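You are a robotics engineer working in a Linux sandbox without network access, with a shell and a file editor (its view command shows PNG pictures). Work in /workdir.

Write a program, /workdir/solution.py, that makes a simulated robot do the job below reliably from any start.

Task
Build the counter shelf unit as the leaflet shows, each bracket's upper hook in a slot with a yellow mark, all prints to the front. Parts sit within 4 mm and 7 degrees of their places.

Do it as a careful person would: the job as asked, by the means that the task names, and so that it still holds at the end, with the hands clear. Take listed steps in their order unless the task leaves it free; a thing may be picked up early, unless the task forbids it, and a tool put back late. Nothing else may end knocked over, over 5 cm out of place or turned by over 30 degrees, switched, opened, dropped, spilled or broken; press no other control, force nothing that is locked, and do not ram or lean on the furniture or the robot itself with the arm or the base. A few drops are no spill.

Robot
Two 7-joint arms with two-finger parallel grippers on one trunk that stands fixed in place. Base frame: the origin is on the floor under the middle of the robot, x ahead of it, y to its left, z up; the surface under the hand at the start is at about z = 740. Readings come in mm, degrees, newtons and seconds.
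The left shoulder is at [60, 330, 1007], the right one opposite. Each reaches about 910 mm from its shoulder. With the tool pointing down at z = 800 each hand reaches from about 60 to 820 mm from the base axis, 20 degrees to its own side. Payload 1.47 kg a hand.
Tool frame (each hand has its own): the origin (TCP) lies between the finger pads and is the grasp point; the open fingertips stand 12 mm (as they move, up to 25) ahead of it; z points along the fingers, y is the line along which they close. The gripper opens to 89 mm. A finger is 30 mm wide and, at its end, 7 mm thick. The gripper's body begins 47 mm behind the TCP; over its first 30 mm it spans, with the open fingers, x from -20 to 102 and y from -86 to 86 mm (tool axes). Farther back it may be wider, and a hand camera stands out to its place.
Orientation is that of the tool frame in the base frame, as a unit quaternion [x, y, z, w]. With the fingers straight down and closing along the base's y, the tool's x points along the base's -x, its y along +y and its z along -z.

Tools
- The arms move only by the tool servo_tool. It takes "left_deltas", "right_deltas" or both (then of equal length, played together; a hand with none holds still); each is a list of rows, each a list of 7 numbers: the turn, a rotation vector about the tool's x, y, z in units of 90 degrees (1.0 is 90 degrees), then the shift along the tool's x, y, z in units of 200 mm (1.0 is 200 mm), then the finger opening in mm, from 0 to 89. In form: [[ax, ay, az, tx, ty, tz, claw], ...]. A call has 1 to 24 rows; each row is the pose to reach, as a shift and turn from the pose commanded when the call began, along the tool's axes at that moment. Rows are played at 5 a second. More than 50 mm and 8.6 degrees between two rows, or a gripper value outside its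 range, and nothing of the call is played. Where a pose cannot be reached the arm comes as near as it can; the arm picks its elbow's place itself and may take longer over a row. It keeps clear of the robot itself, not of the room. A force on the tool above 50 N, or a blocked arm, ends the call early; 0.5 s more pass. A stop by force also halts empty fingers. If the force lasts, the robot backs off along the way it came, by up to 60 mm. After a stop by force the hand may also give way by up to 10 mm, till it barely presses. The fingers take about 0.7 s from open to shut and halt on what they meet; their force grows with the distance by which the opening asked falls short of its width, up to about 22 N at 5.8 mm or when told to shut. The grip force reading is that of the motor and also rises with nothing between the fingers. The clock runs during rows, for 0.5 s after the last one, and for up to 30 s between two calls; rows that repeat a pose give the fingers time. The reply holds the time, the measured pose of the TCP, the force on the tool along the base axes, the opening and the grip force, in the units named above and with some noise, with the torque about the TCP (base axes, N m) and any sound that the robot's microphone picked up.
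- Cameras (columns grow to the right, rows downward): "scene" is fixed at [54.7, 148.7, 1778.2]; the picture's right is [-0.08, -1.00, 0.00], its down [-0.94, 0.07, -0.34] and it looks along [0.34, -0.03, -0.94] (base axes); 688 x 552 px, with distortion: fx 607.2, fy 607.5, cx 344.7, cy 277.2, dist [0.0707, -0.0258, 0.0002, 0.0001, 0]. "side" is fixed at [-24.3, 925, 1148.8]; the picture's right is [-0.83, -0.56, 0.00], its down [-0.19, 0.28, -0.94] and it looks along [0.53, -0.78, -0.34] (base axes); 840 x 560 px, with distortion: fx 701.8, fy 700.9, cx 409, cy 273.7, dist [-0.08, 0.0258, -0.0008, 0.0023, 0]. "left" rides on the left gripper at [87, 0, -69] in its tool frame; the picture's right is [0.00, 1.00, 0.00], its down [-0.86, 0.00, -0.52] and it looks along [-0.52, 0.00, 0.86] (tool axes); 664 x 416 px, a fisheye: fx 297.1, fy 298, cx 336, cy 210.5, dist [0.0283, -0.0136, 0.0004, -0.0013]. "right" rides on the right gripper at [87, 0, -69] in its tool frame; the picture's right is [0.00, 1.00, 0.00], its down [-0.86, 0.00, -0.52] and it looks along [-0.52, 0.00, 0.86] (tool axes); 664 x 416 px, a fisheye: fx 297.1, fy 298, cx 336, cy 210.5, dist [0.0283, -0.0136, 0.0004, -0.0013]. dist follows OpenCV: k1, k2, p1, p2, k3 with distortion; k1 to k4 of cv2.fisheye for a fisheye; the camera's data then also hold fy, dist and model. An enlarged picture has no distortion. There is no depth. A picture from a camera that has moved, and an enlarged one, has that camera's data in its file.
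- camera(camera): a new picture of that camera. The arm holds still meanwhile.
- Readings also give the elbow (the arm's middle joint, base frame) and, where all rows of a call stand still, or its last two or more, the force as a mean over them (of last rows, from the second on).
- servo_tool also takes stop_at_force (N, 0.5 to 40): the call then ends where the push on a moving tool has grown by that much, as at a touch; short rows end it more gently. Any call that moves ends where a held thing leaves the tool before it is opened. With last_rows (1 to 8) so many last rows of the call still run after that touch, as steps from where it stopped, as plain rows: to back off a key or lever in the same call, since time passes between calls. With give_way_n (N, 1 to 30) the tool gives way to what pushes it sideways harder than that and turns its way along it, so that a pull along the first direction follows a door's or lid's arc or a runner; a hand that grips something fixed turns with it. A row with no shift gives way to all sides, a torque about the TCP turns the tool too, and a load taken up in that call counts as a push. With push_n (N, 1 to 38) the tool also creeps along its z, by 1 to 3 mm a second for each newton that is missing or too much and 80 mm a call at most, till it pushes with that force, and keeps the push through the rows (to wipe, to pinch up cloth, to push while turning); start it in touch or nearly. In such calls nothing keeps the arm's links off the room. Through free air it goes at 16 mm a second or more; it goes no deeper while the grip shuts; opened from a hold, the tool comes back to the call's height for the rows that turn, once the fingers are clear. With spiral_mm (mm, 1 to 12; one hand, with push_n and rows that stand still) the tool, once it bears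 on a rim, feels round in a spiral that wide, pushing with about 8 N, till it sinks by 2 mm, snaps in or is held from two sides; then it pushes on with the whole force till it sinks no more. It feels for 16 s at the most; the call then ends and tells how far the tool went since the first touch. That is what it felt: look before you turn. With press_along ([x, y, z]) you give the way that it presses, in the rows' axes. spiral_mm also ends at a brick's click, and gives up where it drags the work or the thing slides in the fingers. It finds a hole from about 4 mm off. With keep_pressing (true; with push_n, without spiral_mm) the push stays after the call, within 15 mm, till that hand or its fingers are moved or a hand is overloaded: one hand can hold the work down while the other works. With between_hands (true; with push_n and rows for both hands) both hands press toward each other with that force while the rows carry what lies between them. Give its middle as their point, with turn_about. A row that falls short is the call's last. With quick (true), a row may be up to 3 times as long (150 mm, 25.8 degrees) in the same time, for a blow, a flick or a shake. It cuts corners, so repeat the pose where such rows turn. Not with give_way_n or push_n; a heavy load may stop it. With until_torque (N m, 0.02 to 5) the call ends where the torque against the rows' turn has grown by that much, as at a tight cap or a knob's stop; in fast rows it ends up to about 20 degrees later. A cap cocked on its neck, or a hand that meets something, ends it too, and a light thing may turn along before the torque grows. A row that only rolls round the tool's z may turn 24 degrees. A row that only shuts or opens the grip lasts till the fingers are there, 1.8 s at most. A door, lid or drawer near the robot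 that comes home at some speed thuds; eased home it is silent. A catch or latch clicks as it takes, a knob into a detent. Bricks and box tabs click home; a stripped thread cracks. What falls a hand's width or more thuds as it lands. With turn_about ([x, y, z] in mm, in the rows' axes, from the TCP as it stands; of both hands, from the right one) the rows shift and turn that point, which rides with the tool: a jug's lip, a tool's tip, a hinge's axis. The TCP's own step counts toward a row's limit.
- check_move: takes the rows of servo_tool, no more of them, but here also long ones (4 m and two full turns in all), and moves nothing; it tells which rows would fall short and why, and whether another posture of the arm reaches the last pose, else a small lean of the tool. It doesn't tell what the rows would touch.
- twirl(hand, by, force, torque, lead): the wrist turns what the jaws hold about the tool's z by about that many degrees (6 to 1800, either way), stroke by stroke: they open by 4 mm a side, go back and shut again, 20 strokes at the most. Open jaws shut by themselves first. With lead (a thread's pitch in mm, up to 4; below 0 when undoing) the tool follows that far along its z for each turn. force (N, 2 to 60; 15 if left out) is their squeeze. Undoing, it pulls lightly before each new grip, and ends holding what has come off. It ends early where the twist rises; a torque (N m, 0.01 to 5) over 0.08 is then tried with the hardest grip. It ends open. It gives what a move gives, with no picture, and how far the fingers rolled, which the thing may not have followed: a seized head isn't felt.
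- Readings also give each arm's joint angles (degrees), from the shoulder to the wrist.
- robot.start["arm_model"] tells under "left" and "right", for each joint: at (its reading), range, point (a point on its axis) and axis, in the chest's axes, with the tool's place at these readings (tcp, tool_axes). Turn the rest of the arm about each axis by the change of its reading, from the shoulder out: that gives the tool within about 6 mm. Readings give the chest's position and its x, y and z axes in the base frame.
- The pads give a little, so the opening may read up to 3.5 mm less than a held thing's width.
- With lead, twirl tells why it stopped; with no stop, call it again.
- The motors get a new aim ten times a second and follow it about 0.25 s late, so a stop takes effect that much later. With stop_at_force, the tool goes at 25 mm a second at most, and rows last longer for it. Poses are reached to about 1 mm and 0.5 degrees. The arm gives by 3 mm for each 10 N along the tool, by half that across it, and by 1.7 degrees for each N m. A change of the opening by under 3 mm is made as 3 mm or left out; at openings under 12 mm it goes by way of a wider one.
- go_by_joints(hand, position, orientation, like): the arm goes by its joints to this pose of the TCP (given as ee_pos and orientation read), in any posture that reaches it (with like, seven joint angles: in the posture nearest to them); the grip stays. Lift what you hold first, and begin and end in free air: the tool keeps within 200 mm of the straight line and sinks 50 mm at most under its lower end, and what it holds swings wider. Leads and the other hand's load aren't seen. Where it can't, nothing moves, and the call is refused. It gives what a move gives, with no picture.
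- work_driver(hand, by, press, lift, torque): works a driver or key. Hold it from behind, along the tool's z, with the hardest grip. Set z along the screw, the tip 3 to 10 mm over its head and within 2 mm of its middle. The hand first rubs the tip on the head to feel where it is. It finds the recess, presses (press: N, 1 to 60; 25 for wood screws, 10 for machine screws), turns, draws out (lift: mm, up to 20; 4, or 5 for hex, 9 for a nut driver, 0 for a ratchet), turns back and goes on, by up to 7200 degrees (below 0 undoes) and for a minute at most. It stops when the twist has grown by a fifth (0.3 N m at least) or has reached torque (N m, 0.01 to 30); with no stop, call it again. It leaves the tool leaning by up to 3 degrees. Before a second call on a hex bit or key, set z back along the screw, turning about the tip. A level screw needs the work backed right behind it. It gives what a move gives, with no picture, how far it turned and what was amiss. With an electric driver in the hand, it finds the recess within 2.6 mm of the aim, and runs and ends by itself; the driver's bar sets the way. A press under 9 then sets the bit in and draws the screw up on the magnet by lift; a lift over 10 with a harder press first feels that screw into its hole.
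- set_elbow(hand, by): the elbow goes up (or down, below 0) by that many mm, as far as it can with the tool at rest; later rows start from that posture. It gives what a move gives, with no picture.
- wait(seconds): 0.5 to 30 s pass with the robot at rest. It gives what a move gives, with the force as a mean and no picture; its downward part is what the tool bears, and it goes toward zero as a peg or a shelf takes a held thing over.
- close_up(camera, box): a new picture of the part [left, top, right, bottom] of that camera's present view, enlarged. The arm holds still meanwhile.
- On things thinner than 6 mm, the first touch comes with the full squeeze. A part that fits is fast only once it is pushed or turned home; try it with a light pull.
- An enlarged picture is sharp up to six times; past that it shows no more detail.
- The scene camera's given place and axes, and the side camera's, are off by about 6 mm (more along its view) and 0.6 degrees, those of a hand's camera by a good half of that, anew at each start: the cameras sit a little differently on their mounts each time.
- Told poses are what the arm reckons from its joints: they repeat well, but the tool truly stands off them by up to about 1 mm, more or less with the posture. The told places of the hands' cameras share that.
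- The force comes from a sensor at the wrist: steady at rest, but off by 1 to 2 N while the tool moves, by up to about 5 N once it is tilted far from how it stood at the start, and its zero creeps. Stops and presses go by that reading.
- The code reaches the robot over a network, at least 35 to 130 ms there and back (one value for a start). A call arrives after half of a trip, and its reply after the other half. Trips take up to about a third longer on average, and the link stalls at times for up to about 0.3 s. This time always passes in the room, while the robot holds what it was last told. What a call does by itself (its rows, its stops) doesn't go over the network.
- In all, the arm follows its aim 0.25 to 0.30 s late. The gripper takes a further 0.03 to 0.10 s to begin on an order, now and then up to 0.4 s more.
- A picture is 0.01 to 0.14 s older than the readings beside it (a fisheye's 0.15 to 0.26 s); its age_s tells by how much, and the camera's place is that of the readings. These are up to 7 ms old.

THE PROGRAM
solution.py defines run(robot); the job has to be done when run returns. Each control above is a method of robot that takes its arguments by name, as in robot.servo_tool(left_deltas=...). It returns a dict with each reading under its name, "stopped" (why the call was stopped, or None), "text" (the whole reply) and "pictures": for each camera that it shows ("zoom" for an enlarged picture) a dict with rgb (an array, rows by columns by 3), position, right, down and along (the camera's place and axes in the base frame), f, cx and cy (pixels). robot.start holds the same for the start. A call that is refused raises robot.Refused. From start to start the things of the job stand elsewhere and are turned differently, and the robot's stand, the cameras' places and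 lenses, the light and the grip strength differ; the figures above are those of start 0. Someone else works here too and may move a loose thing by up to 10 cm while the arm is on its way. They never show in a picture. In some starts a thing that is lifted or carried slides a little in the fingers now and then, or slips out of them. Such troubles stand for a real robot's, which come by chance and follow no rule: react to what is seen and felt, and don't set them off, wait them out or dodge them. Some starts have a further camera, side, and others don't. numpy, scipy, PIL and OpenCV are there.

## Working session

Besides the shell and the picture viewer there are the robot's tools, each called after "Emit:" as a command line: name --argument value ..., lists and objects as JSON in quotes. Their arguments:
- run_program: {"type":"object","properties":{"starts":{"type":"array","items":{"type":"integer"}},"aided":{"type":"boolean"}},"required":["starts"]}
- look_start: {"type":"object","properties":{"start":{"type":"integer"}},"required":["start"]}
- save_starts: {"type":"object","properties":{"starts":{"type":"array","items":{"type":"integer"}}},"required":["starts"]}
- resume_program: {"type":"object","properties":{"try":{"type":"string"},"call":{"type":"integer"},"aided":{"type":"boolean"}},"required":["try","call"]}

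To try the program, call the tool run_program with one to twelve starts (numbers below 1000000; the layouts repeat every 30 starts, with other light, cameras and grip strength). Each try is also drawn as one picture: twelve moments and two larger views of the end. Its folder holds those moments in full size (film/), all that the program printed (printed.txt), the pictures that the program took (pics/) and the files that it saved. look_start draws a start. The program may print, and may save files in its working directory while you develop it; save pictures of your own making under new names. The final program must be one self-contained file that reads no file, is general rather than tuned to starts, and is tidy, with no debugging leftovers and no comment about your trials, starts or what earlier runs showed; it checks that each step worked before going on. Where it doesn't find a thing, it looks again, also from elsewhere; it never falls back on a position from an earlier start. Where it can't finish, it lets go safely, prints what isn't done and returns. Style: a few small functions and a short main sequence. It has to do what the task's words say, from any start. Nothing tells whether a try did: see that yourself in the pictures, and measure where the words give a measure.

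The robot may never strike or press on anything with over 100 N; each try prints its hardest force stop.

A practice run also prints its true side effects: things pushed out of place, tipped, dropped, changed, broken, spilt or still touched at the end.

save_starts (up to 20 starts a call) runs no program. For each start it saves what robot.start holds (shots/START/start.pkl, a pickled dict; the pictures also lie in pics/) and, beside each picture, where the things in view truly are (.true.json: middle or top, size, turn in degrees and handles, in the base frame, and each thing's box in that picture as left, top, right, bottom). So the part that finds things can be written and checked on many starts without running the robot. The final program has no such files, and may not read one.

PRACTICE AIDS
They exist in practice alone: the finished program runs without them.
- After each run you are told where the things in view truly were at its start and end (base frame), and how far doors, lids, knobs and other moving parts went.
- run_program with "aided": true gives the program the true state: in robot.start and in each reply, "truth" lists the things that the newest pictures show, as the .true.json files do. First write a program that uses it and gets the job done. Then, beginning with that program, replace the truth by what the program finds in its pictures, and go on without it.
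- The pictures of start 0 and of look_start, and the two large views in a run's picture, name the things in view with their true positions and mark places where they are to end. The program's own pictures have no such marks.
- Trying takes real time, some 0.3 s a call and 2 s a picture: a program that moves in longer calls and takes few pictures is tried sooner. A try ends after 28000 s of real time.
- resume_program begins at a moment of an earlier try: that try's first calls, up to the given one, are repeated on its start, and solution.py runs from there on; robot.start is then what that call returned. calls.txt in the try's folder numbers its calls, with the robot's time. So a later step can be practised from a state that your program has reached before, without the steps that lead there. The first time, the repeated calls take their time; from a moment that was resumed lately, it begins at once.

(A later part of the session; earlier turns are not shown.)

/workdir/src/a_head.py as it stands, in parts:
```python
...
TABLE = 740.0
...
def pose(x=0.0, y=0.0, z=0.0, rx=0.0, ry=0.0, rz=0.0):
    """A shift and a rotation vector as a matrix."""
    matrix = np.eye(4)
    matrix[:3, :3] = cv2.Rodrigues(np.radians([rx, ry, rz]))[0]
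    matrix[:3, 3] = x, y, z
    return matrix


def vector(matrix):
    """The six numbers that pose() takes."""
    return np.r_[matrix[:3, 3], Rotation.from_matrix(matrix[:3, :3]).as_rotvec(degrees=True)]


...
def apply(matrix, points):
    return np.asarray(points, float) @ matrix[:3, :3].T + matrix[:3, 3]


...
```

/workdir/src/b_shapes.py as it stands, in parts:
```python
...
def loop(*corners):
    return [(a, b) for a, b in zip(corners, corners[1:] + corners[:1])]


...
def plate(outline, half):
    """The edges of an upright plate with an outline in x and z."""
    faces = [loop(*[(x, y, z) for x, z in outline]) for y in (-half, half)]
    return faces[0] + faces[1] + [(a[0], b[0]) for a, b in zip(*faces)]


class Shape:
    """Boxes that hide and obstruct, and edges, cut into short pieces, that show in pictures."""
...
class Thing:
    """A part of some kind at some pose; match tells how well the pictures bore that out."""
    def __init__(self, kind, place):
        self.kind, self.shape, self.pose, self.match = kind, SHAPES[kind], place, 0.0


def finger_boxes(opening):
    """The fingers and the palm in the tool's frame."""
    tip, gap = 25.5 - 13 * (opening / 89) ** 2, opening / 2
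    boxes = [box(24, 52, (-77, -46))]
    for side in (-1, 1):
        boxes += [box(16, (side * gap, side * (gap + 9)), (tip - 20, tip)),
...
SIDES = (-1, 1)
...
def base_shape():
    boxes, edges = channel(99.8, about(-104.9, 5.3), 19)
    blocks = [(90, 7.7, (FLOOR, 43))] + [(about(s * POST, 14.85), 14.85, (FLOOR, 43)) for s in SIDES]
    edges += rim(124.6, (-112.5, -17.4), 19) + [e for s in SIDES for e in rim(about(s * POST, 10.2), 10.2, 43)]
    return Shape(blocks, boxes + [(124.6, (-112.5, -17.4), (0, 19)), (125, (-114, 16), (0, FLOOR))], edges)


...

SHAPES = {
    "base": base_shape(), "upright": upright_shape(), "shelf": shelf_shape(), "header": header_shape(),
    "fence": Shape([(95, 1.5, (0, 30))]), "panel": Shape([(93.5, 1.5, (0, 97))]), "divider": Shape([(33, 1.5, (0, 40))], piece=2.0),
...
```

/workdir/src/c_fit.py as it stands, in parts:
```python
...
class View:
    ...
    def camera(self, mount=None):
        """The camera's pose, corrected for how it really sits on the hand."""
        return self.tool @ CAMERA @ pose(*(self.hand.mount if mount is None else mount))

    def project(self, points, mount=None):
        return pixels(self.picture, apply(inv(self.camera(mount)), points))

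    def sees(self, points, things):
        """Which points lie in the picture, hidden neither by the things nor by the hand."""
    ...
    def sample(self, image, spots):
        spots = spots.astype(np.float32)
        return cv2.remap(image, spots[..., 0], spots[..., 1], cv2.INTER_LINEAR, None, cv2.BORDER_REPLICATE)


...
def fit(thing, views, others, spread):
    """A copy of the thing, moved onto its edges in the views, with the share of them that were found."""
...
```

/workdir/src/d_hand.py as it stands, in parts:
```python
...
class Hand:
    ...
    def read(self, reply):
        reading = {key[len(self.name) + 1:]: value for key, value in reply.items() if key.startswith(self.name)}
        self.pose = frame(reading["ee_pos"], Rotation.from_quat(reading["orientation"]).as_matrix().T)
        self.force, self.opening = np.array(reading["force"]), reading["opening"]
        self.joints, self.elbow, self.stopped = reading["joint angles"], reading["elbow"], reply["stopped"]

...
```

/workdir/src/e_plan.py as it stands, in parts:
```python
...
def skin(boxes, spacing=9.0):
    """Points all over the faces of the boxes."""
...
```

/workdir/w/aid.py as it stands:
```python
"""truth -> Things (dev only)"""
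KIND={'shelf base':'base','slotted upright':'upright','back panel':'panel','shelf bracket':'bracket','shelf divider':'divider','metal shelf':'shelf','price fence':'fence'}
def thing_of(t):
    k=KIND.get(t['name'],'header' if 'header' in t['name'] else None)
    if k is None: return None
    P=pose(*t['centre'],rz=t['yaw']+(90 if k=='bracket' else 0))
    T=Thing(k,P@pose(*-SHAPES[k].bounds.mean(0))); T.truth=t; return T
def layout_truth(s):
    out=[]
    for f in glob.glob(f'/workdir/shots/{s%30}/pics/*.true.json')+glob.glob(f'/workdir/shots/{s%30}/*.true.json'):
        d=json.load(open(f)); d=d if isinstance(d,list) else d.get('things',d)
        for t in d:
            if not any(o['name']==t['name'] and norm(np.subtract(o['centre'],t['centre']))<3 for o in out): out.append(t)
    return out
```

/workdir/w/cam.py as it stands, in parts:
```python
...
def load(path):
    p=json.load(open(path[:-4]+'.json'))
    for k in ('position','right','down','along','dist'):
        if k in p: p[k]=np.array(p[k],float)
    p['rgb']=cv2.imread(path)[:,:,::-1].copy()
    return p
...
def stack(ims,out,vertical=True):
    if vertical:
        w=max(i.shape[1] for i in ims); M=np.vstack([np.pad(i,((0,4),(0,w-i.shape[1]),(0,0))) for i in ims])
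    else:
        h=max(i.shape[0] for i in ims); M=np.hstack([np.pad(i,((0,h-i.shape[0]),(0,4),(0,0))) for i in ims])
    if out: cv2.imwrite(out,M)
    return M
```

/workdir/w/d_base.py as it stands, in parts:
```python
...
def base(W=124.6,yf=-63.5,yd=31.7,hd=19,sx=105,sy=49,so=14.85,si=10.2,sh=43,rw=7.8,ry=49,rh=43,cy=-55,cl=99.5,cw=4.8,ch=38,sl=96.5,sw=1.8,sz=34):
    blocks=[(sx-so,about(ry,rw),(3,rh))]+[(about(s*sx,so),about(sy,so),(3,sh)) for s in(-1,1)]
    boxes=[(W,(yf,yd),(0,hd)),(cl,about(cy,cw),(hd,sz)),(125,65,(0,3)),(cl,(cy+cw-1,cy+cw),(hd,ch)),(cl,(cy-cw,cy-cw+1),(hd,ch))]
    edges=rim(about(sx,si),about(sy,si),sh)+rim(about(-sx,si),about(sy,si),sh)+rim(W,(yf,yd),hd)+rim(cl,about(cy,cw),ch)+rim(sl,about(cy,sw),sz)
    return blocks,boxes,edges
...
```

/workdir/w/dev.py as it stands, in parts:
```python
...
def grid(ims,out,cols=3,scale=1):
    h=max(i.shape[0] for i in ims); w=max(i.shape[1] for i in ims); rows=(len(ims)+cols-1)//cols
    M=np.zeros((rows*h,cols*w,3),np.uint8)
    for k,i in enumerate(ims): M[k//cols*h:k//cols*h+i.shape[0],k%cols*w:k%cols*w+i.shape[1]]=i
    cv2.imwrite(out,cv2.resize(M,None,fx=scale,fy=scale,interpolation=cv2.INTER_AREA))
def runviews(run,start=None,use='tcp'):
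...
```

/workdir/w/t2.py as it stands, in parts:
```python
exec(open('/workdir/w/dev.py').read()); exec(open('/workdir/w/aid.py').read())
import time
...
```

View /workdir/pics/t.png

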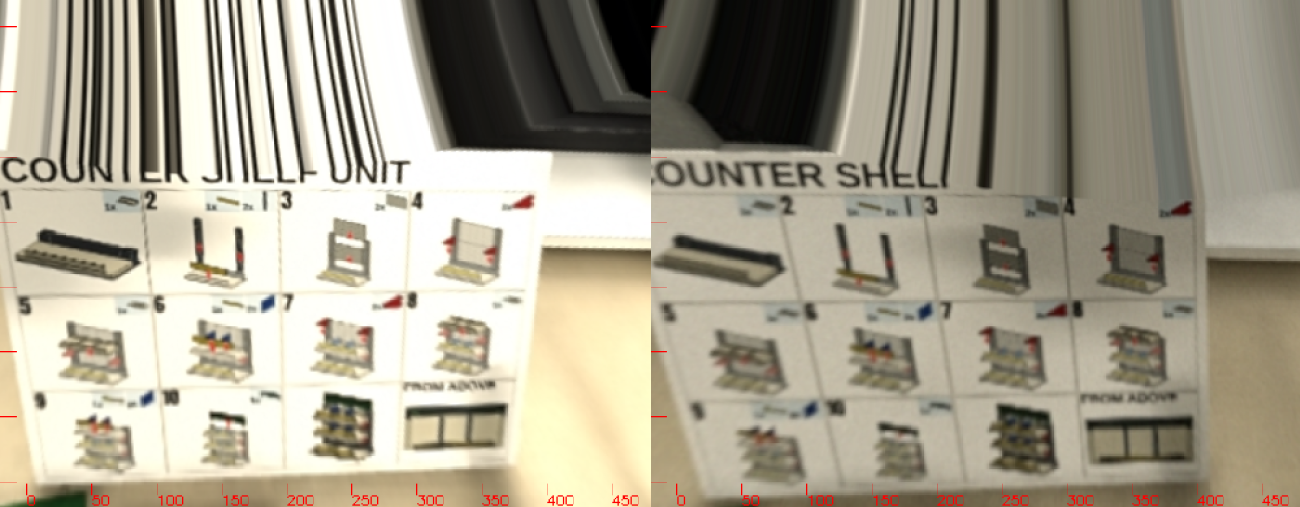

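```bash
cd /workdir; cat > w/t3.py <<'E'
exec(open('/workdir/w/dev.py').read())
from scipy.optimize import minimize
ims=[]
for s,y0 in ((30,120),(53,120),(37,120),(58,120)):
    V,H=runviews(15,s); V=[v for v in V if v.tag=='survey']
    def rect(k,p,us,vs):
        P=pose(p[0],y0,740,rz=p[1]-90)@pose(rx=-p[2]); X=apply(P,np.stack(np.broadcast_arrays(us[None,:],0.,vs[:,None]),-1))
        return V[k].sample(V[k].rgb,V[k].project(X))
    def cost(p):
        R=[rect(k,p,np.arange(-140,140,3.),np.arange(200,40,-3.)).mean(2) for k in (2,5,6)]; R=[r-cv2.blur(r,(15,15)) for r in R]; R=[r/r.std() for r in R]
        return -(R[0]*R[1]+R[0]*R[2]+R[1]*R[2]).mean()/3
    c=[(cost((x,a,l)),x,a,l) for x in range(640,900,10) for a in (-6,-3,0,3,6) for l in range(10,50,4)]
    r=minimize(cost,min(c)[1:],method='Nelder-Mead'); print(s,r.x,r.fun)
    im=rect(6,r.x,np.arange(-300,300.),np.arange(380,-20,-1.)).astype(np.uint8)[:,:,::-1].copy()
    for a in range(0,600,50): cv2.putText(im,str(a-300),(a,398),0,.35,(0,0,255)); cv2.line(im,(a,380),(a,388),(0,0,255)); cv2.line(im,(0,380-a),(12,380-a),(0,0,255))
    ims.append(im)
grid(ims[:2],'/workdir/pics/t.png',cols=2,scale=1.3)
E
python3 w/t3.py
```

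```text
30 [708.98   3.05  30.09] -0.5267117619514465
53 [743.67  -0.    30.16] -0.7423381209373474
37 [693.12   0.    29.7 ] -0.9557369351387024
58 [706.54   5.88  50.68] -0.6259379982948303
```

View /workdir/pics/t.png

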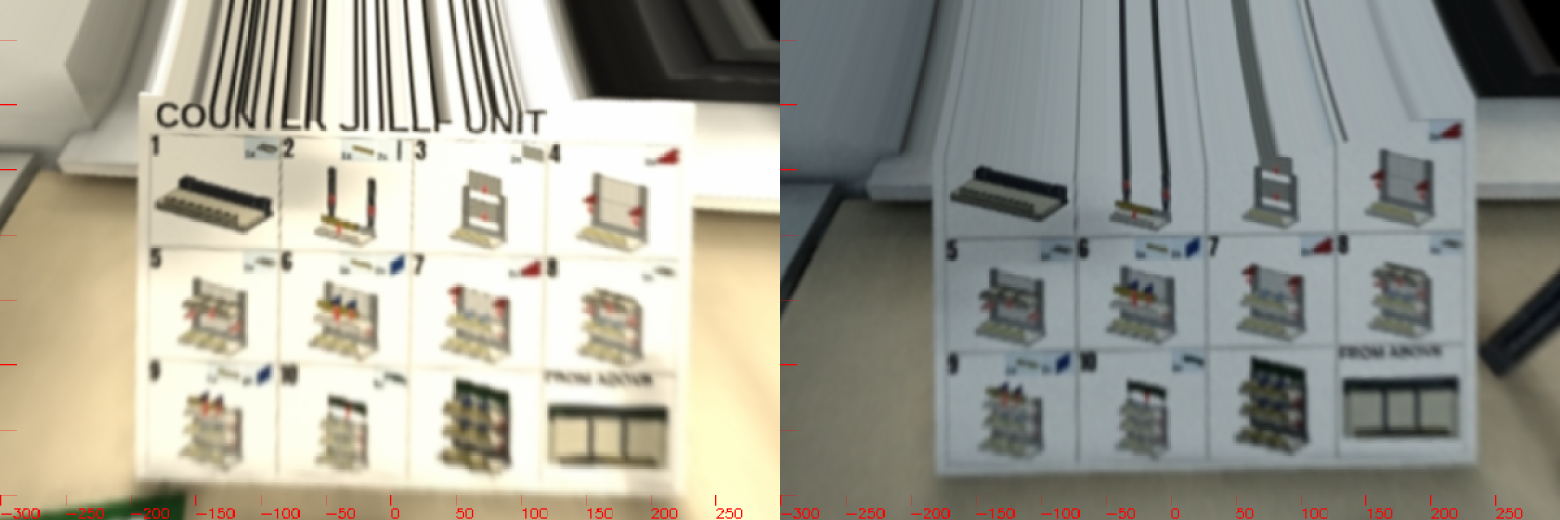

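```bash
cd /workdir; python3 - <<'E'
s=open('src/b_shapes.py').read()
s=s.replace('''SHAPES = {
    "base": base_shape(),''','''def leaflet_shape():
    """An A3 sheet that leans back by 30 degrees, with the lines between its pictures."""
    def spot(x, up):
        return x, up * 0.5, up * 0.866

    edges = [(spot(x, 17), spot(x, 273)) for x in (-200, -100, 0, 100, 200)]
    edges += [(spot(-200, up), spot(200, up)) for up in (17, 102, 188, 273)]
    edges += loop(spot(-210, 8), spot(210, 8), spot(210, 305), spot(-210, 305))
    return Shape((), [(210, (up * 0.5 + 1, 155), (0, up * 0.866)) for up in range(20, 310, 15)], edges, 12.0)


SHAPES = {
    "leaflet": leaflet_shape(), "base": base_shape(),''')
open('src/b_shapes.py','w').write(s)
E
cat > src/f_find.py <<'E'

# ---------------------------------------------------------------- finding parts on the table

COUNTS = {"base": 1, "shelf": 2, "panel": 2, "fence": 3, "divider": 4, "bracket": 4, "header": 1, "upright": 2}
TINTS = {"base": (-0.5, -0.5, 0), "upright": (-0.5, -0.5, 0), "shelf": (-5, 0, 5), "header": (-3, 4, -1),
         "fence": (-2, 4, -2), "panel": (0, 0, 1.5), "divider": (-2, 0, 2), "bracket": (2, -2.5, 0.5)}

# How parts rest: length and width of a level section, its heights over the table, the part's pose under its middle
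STANCES = {
    "base": [(240, 18, [41], pose())],
    "upright": [(21, 21, [15, 41, 70, 100, 150, 200, 230], pose())],
    "shelf": [(223, 92, [15], pose())],
    "fence": [(190, 3, [33], pose(z=6))],
    "panel": [(187, 3, [100], pose(z=6))],
    "divider": [(66, 3, [41], pose(z=4))],
    "bracket": [(82, 3, [44], pose(46.4, 0, 46))],
    "header": [(240, 4, [70], pose(z=4)), (240, 55, [15], pose(0, 44, 12, rx=90)), (240, 55, [15], pose(0, -44, 12, rx=-90))],
}


class Atlas:
    """Survey pictures thrown onto level planes, where whatever has that height coincides in all of them."""

    CELL, HALF, MIDDLE = 3.0, 210, (530, 90)

    def __init__(self, views):
        self.views, self.planes = views, {}

    def plane(self, height):
        """For each view, the log colours on the plane and how much they count."""
        if height not in self.planes:
            steps = np.arange(-self.HALF, self.HALF) * self.CELL
            x, y = np.meshgrid(steps + self.MIDDLE[0], steps + self.MIDDLE[1])
            points = np.dstack([x, y, np.full_like(x, TABLE + height)])
            self.planes[height] = []
            for view in self.views:
                seen = view.sees(points[::4, ::4].reshape(-1, 3), []).reshape(self.HALF // 2, -1)
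                seen = cv2.resize(cv2.erode(seen.astype(np.float32), None), x.shape)
                far = norm(points - view.camera()[:3, 3], axis=-1).astype(np.float32)
                colours = np.log(view.sample(view.rgb, view.project(points)) + 0.1 * np.median(view.rgb) + 2)
                self.planes[height].append((np.float32(colours), seen * (500 / far) ** 4))
        return self.planes[height]

    def tint(self, kind, height):
        """How much more of a part's colour each spot has than its surroundings, from -1 to 1."""
        total, weights = 0, 0.2
        for colours, weight in self.plane(height):
            tint = colours @ np.float32(TINTS[kind])
            around = cv2.blur(tint * weight, (61, 61)) / (cv2.blur(weight, (61, 61)) + 1e-3)
            total, weights = total + weight * np.tanh(tint - around), weights + weight
        return total / weights

    def guesses(self, kind, length, width, heights, count):
        """The frames on the table in which a rectangle of a part's colour stands out most, with scores."""
        tint = np.mean([self.tint(kind, height) for height in heights], 0)
        found = []
        for yaw in np.arange(0, 180, max(2, 500 // length)):
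            turn = cv2.getRotationMatrix2D((self.HALF, self.HALF), float(yaw), 1)
            score = standing_out(cv2.warpAffine(tint, turn, tint.shape), round(length / self.CELL), round(width / self.CELL))
            for row, column in np.argwhere((score == cv2.dilate(score, np.ones((7, 7)))) & (score > 0.06)):
                place = pose(*self.MIDDLE, TABLE, rz=yaw)
                place[:3, 3] = apply(place, [(column - self.HALF) * self.CELL, (row - self.HALF) * self.CELL, 0])
                if 205 < place[0, 3] < 900 and -420 < place[1, 3] < 620:
                    found.append((score[row, column], place))
        best = []
        for score, place in sorted(found, key=lambda f: -f[0]):
            if len(best) < count and all(np.any(np.abs(apply(inv(b), place[:3, 3])[:2]) > (length / 2 + 8, width / 2 + 12))
                                         for _, b in best):
                best.append((score, place))
        return best


def standing_out(image, length, width):
    """By how much a rectangle about each pixel exceeds its four borders."""
    third = cv2.blur(image, (length // 3 | 1, width | 1))
    thirds = [np.roll(third, k * (length // 3), 1) for k in (-1, 0, 1)]
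    side, end = cv2.blur(image, (length | 1, 3)), cv2.blur(image, (3, width | 1))
    borders = [np.roll(side, s * (width // 2 + 3), 0) for s in SIDES] + [np.roll(end, s * (length // 2 + 3), 1) for s in SIDES]
    return (np.mean(thirds, 0) + np.min(thirds, 0) - np.mean(borders, 0) - np.max(borders, 0)) / 2
E
cat > w/t2.py <<'E'
exec(open('/workdir/w/dev.py').read()); exec(open('/workdir/w/aid.py').read())
import time
N=COUNTS
kinds=sys.argv[1].split(',') if len(sys.argv)>1 else N
for s in (30,33,37,43,44,48,51,52,53,58):
    V,H=runviews(15,s); V=[v for v in V if v.tag=='survey']
    T=[thing_of(t) for t in layout_truth(s)]
    A=Atlas(V); t0=time.time(); line=''
    for k in kinds:
        for l,w,h,st in STANCES[k][:2]:
            G=A.guesses(k,l,w,h,N[k]+2); line+=' |'+k[:3]
            for sc,P in G:
                d=min([norm(P[:2,3]-(t.pose@inv(st))[:2,3]) for t in T if t.kind==k] or [999])
                line+=' %2d%s'%(100*sc,'*' if d<8 else '+' if d<16 else '')
    print(s,line,'%.0fs'%(time.time()-t0))
E
python3 w/t2.py
```

```text
30  |bas 31 25 22 |she 66+ 59 32 30+ |pan 43* 42* 28 27 |fen 57 56 51* 21 19 |div 73+ 69+ 68+ 68+ 25 24 |bra 32+ 27 26+ 19 12 10 |hea 25 24 20 |hea 45 11 11 |upr 29* 28+ 17 17 5s
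33  |bas 34 26* 26 |she 54 51* 45 39 |pan 89* 53* 40 31 |fen 68 66* 66 22 21 |div 106* 97* 94* 87* 39 34 |bra 49+ 44+ 42* 35* 17 16 |hea 39 38 33 |hea 17 13 11 |upr 29* 21 18 15 5s
37  |bas 27 22 21 |she 47* 43 36 34 |pan 64* 60* 35 31 |fen 67* 67 61 24 20 |div 103* 102* 97* 91* 42 37 |bra 40 39* 39 37* 18 11 |hea 65 38 28 |hea 15 13 11 |upr 35* 31* 19 18 5s
43  |bas 36 28 26 |she 60* 46 43 39 |pan 80* 66* 36 31 |fen 66 65 65* 30 24 |div 97* 96* 87* 83* 38 36 |bra 42* 36* 34* 29* 15 15 |hea 43 33 32 |hea 97 22 18 |upr 36* 17 17 16 5s
44  |bas 44 39 33 |she 48* 41 39 37 |pan 69* 49* 42 34 |fen 65 64* 60 20 18 |div 104* 101* 97* 92* 37 36 |bra 46* 45* 43* 42* 29 13 |hea 60 27 27 |hea 13 12 11 |upr 40* 27 27 24 5s
48  |bas 31 30 24 |she 56* 47 38 38 |pan 64* 53* 41 36 |fen 71* 64 62 26 23 |div 87* 82* 78* 78* 38 37 |bra 32* 31* 29* 28* 18 13 |hea 40 36 27 |hea 106 18 13 |upr 41* 39* 18 17 4s
51  |bas 33 26 23 |she 51* 41 34 32+ |pan 66* 55* 32 31 |fen 67* 66 63 35 22 |div 98* 92* 89* 81* 32 31 |bra 39* 39* 31+ 29* 18 14 |hea 31 26 21 |hea 50 13 13 |upr 36* 28* 16 16 4s
52  |bas 24 24+ 24 |she 53* 35 34 33 |pan 68* 64* 37 32 |fen 66 65 60* 29 21 |div 102* 97* 96* 93* 47 47 |bra 43* 43+ 41+ 38+ 29 18 |hea 48 45 40 |hea 22 19 16 |upr 42* 33* 20 19 4s
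53  |bas 30 24 23 |she 44 44* 40 36 |pan 58* 58* 38 31 |fen 66* 65 61 30 13 |div 97* 86* 81* 73* 34 33 |bra 48+ 46* 45+ 39+ 30 16 |hea 49 36 30 |hea 11 11 10 |upr 32* 28* 18 18 4s
58  |bas 63 36 34+ |she 70+ 47 47 40 |pan 81* 65* 31 30 |fen 65* 64 61 32 14 |div 108+ 102* 100+ 94* 48 41 |bra 51 50+ 49+ 42+ 14 14 |hea 38 33 31 |hea 30 18 15 |upr 47* 31* 16 16 5s
```

```bash
cd /workdir; cat > w/t3.py <<'E'
exec(open('/workdir/w/dev.py').read()); exec(open('/workdir/w/aid.py').read())
ims=[]
for s in (30,44,52):
    V,H=runviews(15,s); V=[v for v in V if v.tag=='survey']; A=Atlas(V); T=[thing_of(t) for t in layout_truth(s)]
    for k in ('base','shelf','header'):
        l,w,h,st=STANCES[k][0]; m=A.tint(k,h[0]); im=cv2.cvtColor(np.uint8((m+1)*127),cv2.COLOR_GRAY2BGR)
        px=lambda P,q:np.int32((apply(P,q)[:,:2]-A.MIDDLE)/3+A.HALF)
        R=[(-l/2,-w/2,0),(l/2,-w/2,0),(l/2,w/2,0),(-l/2,w/2,0)]
        for i,(sc,P) in enumerate(A.guesses(k,l,w,h,3)): cv2.polylines(im,[px(P,R)],True,[(0,255,0),(0,255,255),(0,0,255)][i])
        for t in T:
            if t.kind==k: cv2.polylines(im,[px(t.pose@inv(st),R)],True,(255,0,0))
        ims.append(im.transpose(1,0,2)[::-1,::-1][60:330].copy())
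grid(ims,'/workdir/pics/t.png',cols=3,scale=1.2)
E
python3 w/t3.py
```

```text
(no output)
```

View /workdir/pics/t.png

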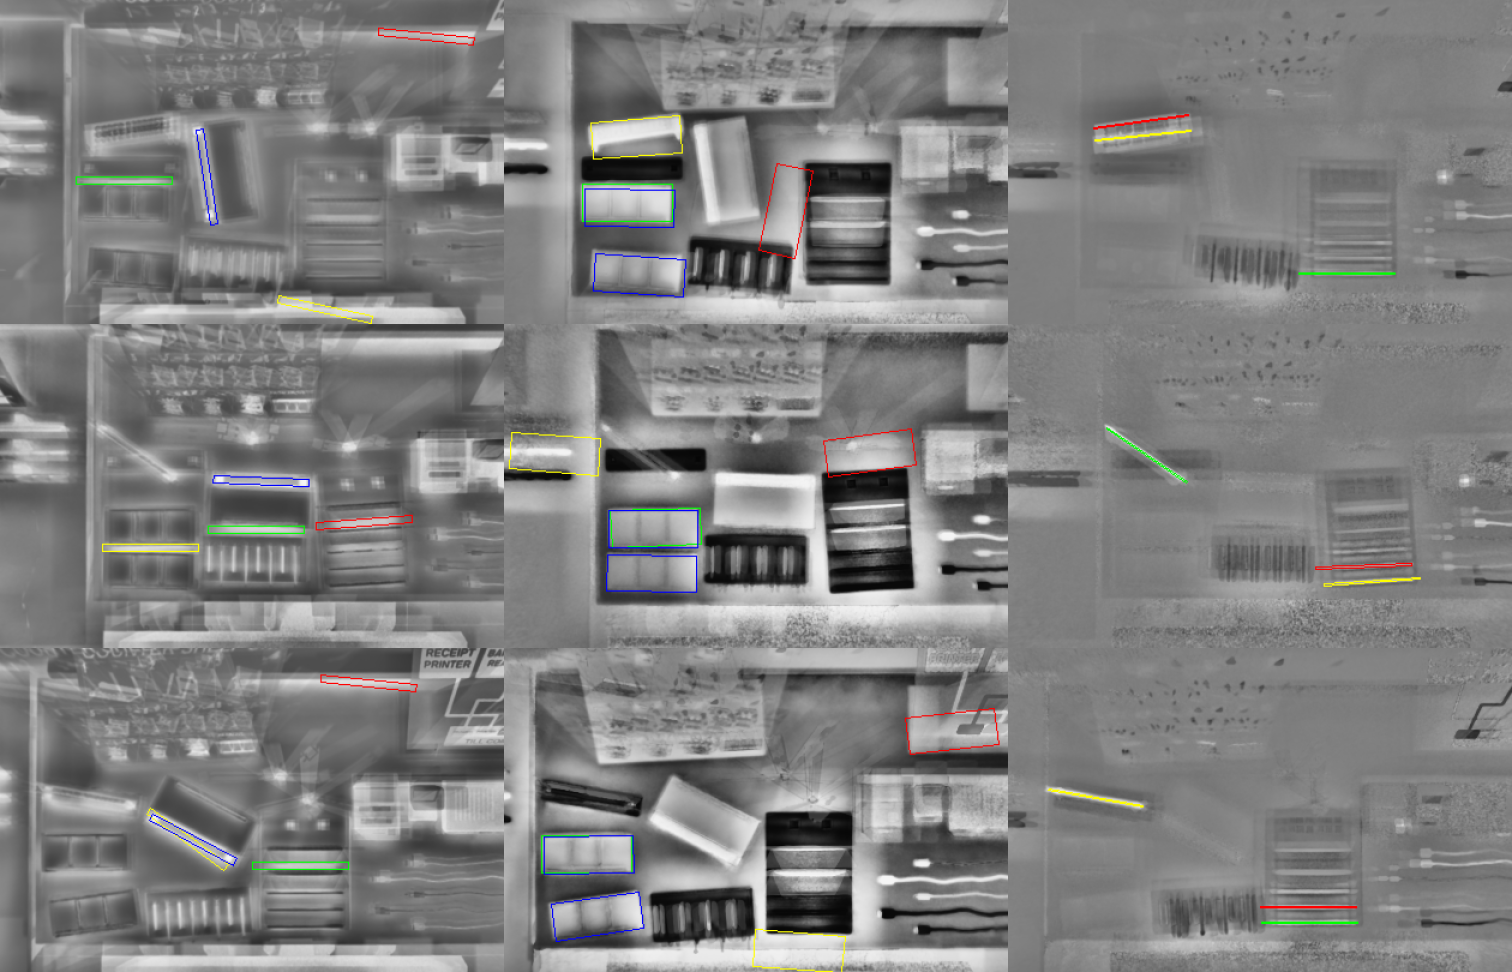

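```bash
cd /workdir; python3 - <<'E'
s=open('src/f_find.py').read()
s=s.replace('''                self.planes[height].append((np.float32(colours), seen * (500 / far) ** 4))''','''                table = np.median(colours[(seen > 0.9) & (x > 220) & (x < 850) & (y > -450) & (y < 520)], 0)
                self.planes[height].append((np.float32(colours - table), seen * (500 / far) ** 4))''')
s=s.replace('''            tint = colours @ np.float32(TINTS[kind])
            around = cv2.blur(tint * weight, (61, 61)) / (cv2.blur(weight, (61, 61)) + 1e-3)
            total, weights = total + weight * np.tanh(tint - around), weights + weight''','''            total, weights = total + weight * np.tanh(colours @ np.float32(TINTS[kind])).clip(-0.1), weights + weight''')
s=s.replace('''"""How much more of a part's colour each spot has than its surroundings, from -1 to 1."""''','''"""How much more of a part's colour each spot has than the table, up to 1."""''')
s=s.replace('''"base": (-0.5, -0.5, 0), "upright": (-0.5, -0.5, 0), "shelf": (-5, 0, 5), "header": (-3, 4, -1),''','''"base": (-1.5, 0, 1), "upright": (-1.5, 0, 0.7), "shelf": (-6, 0, 6.3), "header": (-2, 3, -1),''')
s=s.replace('"fence": (-2, 4, -2), "panel": (0, 0, 1.5), "divider": (-2, 0, 2), "bracket": (2, -2.5, 0.5)}','"fence": (-1, 3, -2), "panel": (-1, 0, 2), "divider": (-2, 0, 2), "bracket": (1.5, -2.5, 1)}')
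open('src/f_find.py','w').write(s)
E
python3 w/t2.py
```

```text
30  |bas 25+ 12 11 |she 46+ 33+ 32 20 |pan 35* 33* 14 14 |fen 44 42 38* 19 16 |div 47+ 46+ 45+ 42+ 19 16 |bra 28+ 23+ 23+ 17+ 10 10 |hea 23 19 17 |hea 33  9  7 |upr 26+ 26* 21 15 4s
33  |bas 33* 16 16 |she 44* 29* 20 18 |pan 58* 53* 19 17 |fen 37 34 32+ 20 14 |div 81* 66* 64* 51* 25 20 |bra 43+ 41+ 36* 31* 25 23 |hea 31 30 28 |hea 14 14  6 |upr 28* 26 11 10 4s
37  |bas 29* 14 13 |she 50* 32* 23 22 |pan 50* 44* 20 17 |fen 41 37* 37 22 16 |div 75* 74* 71* 64* 24 23 |bra 37* 35+ 35* 30+ 18 15 |hea 50 37 26 |hea 17 13  9 |upr 29* 29* 28 17 4s
43  |bas 28* 22 19 |she 55* 35* 23 20 |pan 61* 57* 18 16 |fen 39 37 34* 23 20 |div 69* 62* 51* 42+ 24 20 |bra 36* 32* 30* 29* 20 20 |hea 36 30 28 |hea 71 19 17 |upr 33* 24 12  8 4s
44  |bas 31* 17 14 |she 64* 53* 29 25 |pan 46* 45* 17 15 |fen 38 35 35* 15 12 |div 81* 77* 75* 56* 21 19 |bra 39+ 39* 39* 38* 25 19 |hea 46 31 22 |hea 17 13  8 |upr 39* 21* 20 19 4s
48  |bas 27* 17 14 |she 57* 43* 33 23 |pan 51* 50* 23 16 |fen 38* 37 37 25 15 |div 58* 44* 44* 37* 22 19 |bra 28+ 26+ 25* 24* 15 13 |hea 31 27 25 |hea 66 14 13 |upr 36* 33* 25 12 4s
51  |bas 23* 16 13 |she 51* 40* 27 22 |pan 41* 37* 19 14 |fen 42 42* 39 26 18 |div 68* 67* 59* 47* 23 17 |bra 35* 34* 27+ 24* 15 14 |hea 36 23 23 |hea 38 15 13 |upr 31* 26* 18 14 4s
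52  |bas 30* 17 15 |she 44* 39* 25 22 |pan 60* 59* 23 19 |fen 34 30 28 26* 19 |div 74* 69* 66* 66* 28 27 |bra 39* 35* 35 32* 24 22 |hea 40 37 32 |hea 18 17 11 |upr 31+ 26 23* 20 4s
53  |bas 29* 14 14 |she 42* 34* 26 23 |pan 37* 37* 22 21 |fen 44* 43 41 18 15 |div 73* 65* 62* 53* 20 19 |bra 40* 39+ 36+ 32+ 25 14 |hea 39 30 23 |hea 10 10  9 |upr 31* 27* 18 17 4s
58  |bas 38 38* 17 |she 48+ 47+ 31 24 |pan 64* 57* 21 19 |fen 36* 34 34 21 11 |div 81* 74* 71+ 69+ 22 21 |bra 43+ 42 41+ 40+ 24 22 |hea 33 28 23 |hea 22 12  8 |upr 36* 23* 13 13 4s
```

```bash
cd /workdir; python3 - <<'E'
s=open('src/b_shapes.py').read()
s=s.replace('''    "leaflet": leaflet_shape(),''','''    "leaflet": leaflet_shape(), "rack": Shape([(2000, 2000, (0, 20))], piece=4000),
   ''')
s=s.replace('''        self.kind, self.shape, self.pose, self.match = kind, SHAPES[kind], place, 0.0
''','''        self.kind, self.shape, self.pose, self.match = kind, SHAPES[kind], place, 0.0

    def middle(self):
        return apply(self.pose, self.shape.bounds.mean(0))

    def corners(self):
        return apply(self.pose, list(itertools.product(*self.shape.bounds.T)))
''')
open('src/b_shapes.py','w').write(s)
E
cat >> src/f_find.py <<'E'


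RACK = Thing("rack", pose(z=TABLE))


def hiders(thing, things):
    """What may hide a thing that rests on the table: the others, and the rack of a standing plate."""
    racked = thing.kind in ("fence", "panel", "divider", "bracket") and thing.pose[2, 2] > 0.9
    return [t for t in things if t is not thing and norm(t.middle() - thing.middle()) > 12] + [RACK] * racked


def resting_spread(thing, shift, turn):
    """How far off a resting thing may be, in its own axes."""
    upward = np.abs(thing.pose[2, :3]) > 0.8
    rise, lean = {"header": (5, 3), "panel": (1.5, 2.5)}.get(thing.kind, (1.5, 0.4))
    return np.r_[np.where(upward, rise, shift), np.where(upward, turn, lean)]


def nearest_views(views, thing, count):
    points = apply(thing.pose, skin([thing.shape.bounds], 40))
    return sorted(views, key=lambda v: -v.sees(points, []).mean() ** 2 / norm(v.camera()[:3, 3] - thing.middle()))[:count]


def find_all(atlas, kind, count, known):
    """The best few things of a kind that lie clear of those already known."""
    found = []
    for length, width, heights, stance in STANCES[kind]:
        for score, place in atlas.guesses(kind, length, width, heights, count + 2):
            turns = {"upright": range(0, 360, 45), "base": (0, 180), "shelf": (0, 180), "bracket": (0, 180)}.get(kind, (0,))
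            if kind == "header" and width > 50:
                turns = 0, 180
            for turn in turns:
                guess = Thing(kind, place @ pose(rz=turn) @ stance)
                spread = resting_spread(guess, 4, 12 if kind == "upright" else 2)
                thing = fit(guess, nearest_views(atlas.views, guess, 5), hiders(guess, known), spread)
                found.append((thing.match + 0.5 * score, thing, score))
    chosen = []
    for merit, thing, score in sorted(found, key=lambda f: -f[0]):
        if not any(overlap(thing, other) for other in known + chosen):
            thing.score = score; thing.flip = max([f[1].match for f in found if overlap(thing, f[1]) and norm(vector(inv(thing.pose) @ f[1].pose)[3:]) > 30] or [0])
            chosen.append(thing)
    return chosen


def overlap(a, b):
    """Whether the middle of either thing lies within the other."""
    return any(np.all(np.abs(apply(inv(t.pose), u.middle()) - t.shape.bounds.mean(0)) < np.diff(t.shape.bounds, axis=0) / 2 + 8)
               for t, u in ((a, b), (b, a)))


def find_leaflet(views, base, known):
    seeds = [pose(base.middle()[0] + x, base.middle()[1] + y, TABLE, rz=-90) for x in (130, 180, 230) for y in (-70, 0, 70)]
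    views = sorted(views, key=lambda v: norm(v.camera()[:3, 3] - seeds[4][:3, 3]))[:3]
    return max((fit(Thing("leaflet", seed), views, known, (25, 20, 1, 0.3, 0.3, 3)) for seed in seeds), key=lambda t: t.match)
E
cat > w/t2.py <<'E'
exec(open('/workdir/w/dev.py').read()); exec(open('/workdir/w/aid.py').read())
import time
N=COUNTS
kinds=sys.argv[2].split(',') if len(sys.argv)>2 else N
for s in map(int,sys.argv[1].split(',')):
    V,H=runviews(15,s); V=[v for v in V if v.tag=='survey']
    T=[thing_of(t) for t in layout_truth(s)]
    A=Atlas(V); t0=time.time(); line=''; K=[]
    for k in kinds:
        F=find_all(A,k,N[k],K); line+=' |'+k[:3]; K+=F[:N[k]]
        for f in F[:N[k]+1]:
            e=[vector(inv(t.pose)@f.pose) for t in T if t.kind==k]
            e=min(e,key=lambda e:norm(e[:3])) if e else np.full(6,99)
            line+=' %d+%d%s'%(100*f.match,100*f.score,('*' if norm(e[3:])<8 else '@') if norm(e[:3])<8 else '')+('/%d'%(100*f.flip) if k in('upright','base','shelf','header','bracket') and f in F[:N[k]] else '')
    L=find_leaflet(V,K[0],K); K.append(L)
    print(s,line,'leaf %.2f'%L.match,(L.pose[:2,3]-K[0].middle()[:2]).round(),'%.0fs'%(time.time()-t0),flush=True)
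    pickle.dump([(t.kind,t.pose) for t in K],open(f'/workdir/pics/k{s}.pkl','wb'))
E
export OMP_NUM_THREADS=1; (python3 w/t2.py 30,33,37,43,44 > pics/a.txt & python3 w/t2.py 48,51,52,53,58 > pics/b.txt; wait); cat pics/a.txt pics/b.txt
```

```text
Traceback (most recent call last):
  File "/workdir/w/t2.py", line 10, in <module>
    F=find_all(A,k,N[k],K); line+=' |'+k[:3]; K+=F[:N[k]]
  File "/workdir/src/f_find.py", line 113, in find_all
    thing = fit(guess, nearest_views(atlas.views, guess, 5), hiders(guess, known), spread)
                                                             ~~~~~~^^^^^^^^^^^^^^
  File "/workdir/src/f_find.py", line 87, in hiders
    return [t for t in things if t is not thing and norm(t.middle() - thing.middle()) > 12] + [RACK] * racked
                                                                                              ~~~~~~~^~~~~~~~
TypeError: can't multiply sequence by non-int of type 'numpy.bool'
Traceback (most recent call last):
  File "/workdir/w/t2.py", line 10, in <module>
    F=find_all(A,k,N[k],K); line+=' |'+k[:3]; K+=F[:N[k]]
  File "/workdir/src/f_find.py", line 113, in find_all
    thing = fit(guess, nearest_views(atlas.views, guess, 5), hiders(guess, known), spread)
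                                                             ~~~~~~^^^^^^^^^^^^^^
  File "/workdir/src/f_find.py", line 87, in hiders
    return [t for t in things if t is not thing and norm(t.middle() - thing.middle()) > 12] + [RACK] * racked
                                                                                              ~~~~~~~^~~~~~~~
TypeError: can't multiply sequence by non-int of type 'numpy.bool'
```

```bash
cd /workdir; sed -i 's/ + \[RACK\] \* racked/ + ([RACK] if racked else [])/' src/f_find.py; export OMP_NUM_THREADS=1; (python3 w/t2.py 30,33,37,43,44 > pics/a.txt & python3 w/t2.py 48,51,52,53,58 > pics/b.txt; wait); cat pics/a.txt pics/b.txt
```

```text
30  |bas 48+25/0 33+25 |she 47+46/47 42+33/39 18+32 |pan 53+33 42+35 34+14 |fen 59+44 58+38 54+42 40+16 |div 56+45 56+46 55+47 50+42 40+19 |bra 58+28/50 55+23/51 52+17/50 48+23/47 32+10 |hea 58+33/58 |upr 53+26/50 47+26/44 20+21 leaf 0.38 [153. -53.] 25s
33  |bas 51+33*/0 27+33@ |she 45+44*/39 46+29/42 16+18 |pan 60+58@ 59+53 40+17 |fen 62+37 63+32 60+34 40+20 |div 56+81* 56+66 51+64 42+51 40+25 |bra 55+41/52 50+43/50 50+36*/48 52+31/51 |hea 46+14/46 44+14 |upr 53+28*/50 33+11/32 23+26 leaf 0.44 [171.  73.] 25s
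37  |bas 56+29*/0 36+29@ |she 50+50*/47 52+32*/50 23+23 |pan 65+50@ 67+44@ 39+20 |fen 65+41 60+37@ 54+37 31+22 |div 60+75@ 56+74@ 56+71@ 56+64* 46+24 |bra 62+37*/57 61+35*/54 60+35*/53 55+30/49 38+15 |hea 60+50/0 36+37 |upr 57+29*/56 56+29*/54 22+28 leaf 0.48 [148. -45.] 26s
43  |bas 52+28*/0 32+28@ |she 47+55*/44 47+35*/45 21+23 |pan 56+57 54+61@ 37+18 |fen 60+39 57+37 57+34@ 35+23 |div 58+69* 59+62* 55+51* 54+42 41+24 |bra 56+36*/52 59+29*/55 57+32*/54 55+30*/49 |hea 54+71/54 37+17 |upr 53+33*/51 22+24/22 20+12 leaf 0.44 [167.  68.] 25s
44  |bas 51+31*/0 41+17 |she 53+64*/50 54+53*/51 19+29 |pan 64+45@ 63+46@ 36+17 |fen 64+35@ 59+38 59+35 35+15 |div 60+81* 59+77* 55+75* 56+56* 38+21 |bra 58+39*/57 57+39*/54 52+38*/50 51+39/51 40+25 |hea 48+46/21 |upr 54+39*/50 58+21*/55 27+19 leaf 0.46 [210.  73.] 25s
48  |bas 55+27*/0 32+27@ |she 49+57*/46 50+43*/45 15+33 |pan 64+51@ 63+50@ 35+23 |fen 64+37 63+38@ 61+37 30+25 |div 54+58* 59+44 58+44* 57+37* 43+19 |bra 58+28/57 55+26/52 54+24*/52 52+25/50 37+15 |hea 54+66/54 |upr 53+36*/53 52+33@/52 24+25 leaf 0.48 [168. -21.] 26s
51  |bas 54+23*/0 37+23@ |she 49+51*/45 47+40*/43 23+22 |pan 65+41@ 65+37@ 39+19 |fen 66+42 63+42@ 63+39 29+26 |div 58+67* 60+59* 56+68* 55+47* 42+23 |bra 61+35*/56 61+34*/58 56+27*/51 57+24*/52 26+15 |hea 57+38/57 33+36 |upr 56+31*/51 57+26*/55 23+18 leaf 0.44 [154. -42.] 27s
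52  |bas 55+30/0 29+30@ |she 48+39*/45 45+44*/44 18+25 |pan 62+60@ 61+59@ 38+19 |fen 64+34 58+30 60+26@ 35+28 |div 57+74* 56+69* 56+66* 54+66 39+27 |bra 56+39*/52 55+35/53 55+32*/52 50+35/50 |hea 49+37/0 21+11 |upr 60+23*/46 46+31@/45 20+26 leaf 0.41 [151.  57.] 28s
53  |bas 54+29*/0 42+29@ |she 48+42*/46 51+34*/48 26+26 |pan 58+37@ 55+37@ 34+22 |fen 68+44@ 68+41 65+43 52+18 |div 58+73@ 60+62@ 57+65@ 55+53@ 41+20 |bra 55+40*/48 54+39/53 51+36/50 43+32/43 44+25 |hea 59+39/0 |upr 55+27*/52 50+31*/44 28+17 leaf 0.51 [138.  28.] 25s
58  |bas 56+38/0 38+38@ |she 55+48/49 53+47/50 21+31 |pan 67+57 61+64 34+21 |fen 66+36 65+34 59+34 56+21 |div 54+81* 53+71* 51+74* 53+69 38+22 |bra 49+42/46 49+40/49 46+41/45 45+43/44 |hea 53+33/26 25+22 |upr 50+36@/48 50+23@/46 26+13 leaf 0.47 [174.  31.] 23s
```

```bash
cd /workdir; cat > w/t3.py <<'E'
exec(open('/workdir/w/dev.py').read()); exec(open('/workdir/w/aid.py').read())
rows=[]
for s in (30,33,37,43,44,48,51,52,53,58):
    V,H=runviews(15,s); K=[Thing(k,p) for k,p in pickle.load(open(f'pics/k{s}.pkl','rb'))]
    row=[]
    for t in sorted([t for t in K if t.kind=='fence'],key=lambda t:t.pose[0,3]):
        if t.pose[0,1]<0: t.pose=t.pose@pose(rz=180)
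        col=[]
        for side in (-1,1):
            X=apply(t.pose,np.stack(np.broadcast_arrays(np.arange(-100,100,.5)[None,:],1.5*side,np.arange(34,8,-.5)[:,None]),-1))
            def q(v):
                c=apply(inv(t.pose),v.camera()[:3,3]); return side*c[1]/norm(c)**2*v.picture['f']*v.sees(X[20,::20],[]).mean()**2
            v=max(V,key=q); im=v.sample(v.picture['rgb'],v.project(X))[:,:,::-1].astype(float); col.append(np.uint8((im/np.percentile(im,98)*255).clip(0,255)))
        row.append(np.vstack(col))
    rows.append(np.hstack(row))
cv2.imwrite('pics/t.png',np.vstack(rows))
E
python3 w/t3.py
```

```text
(no output)
```

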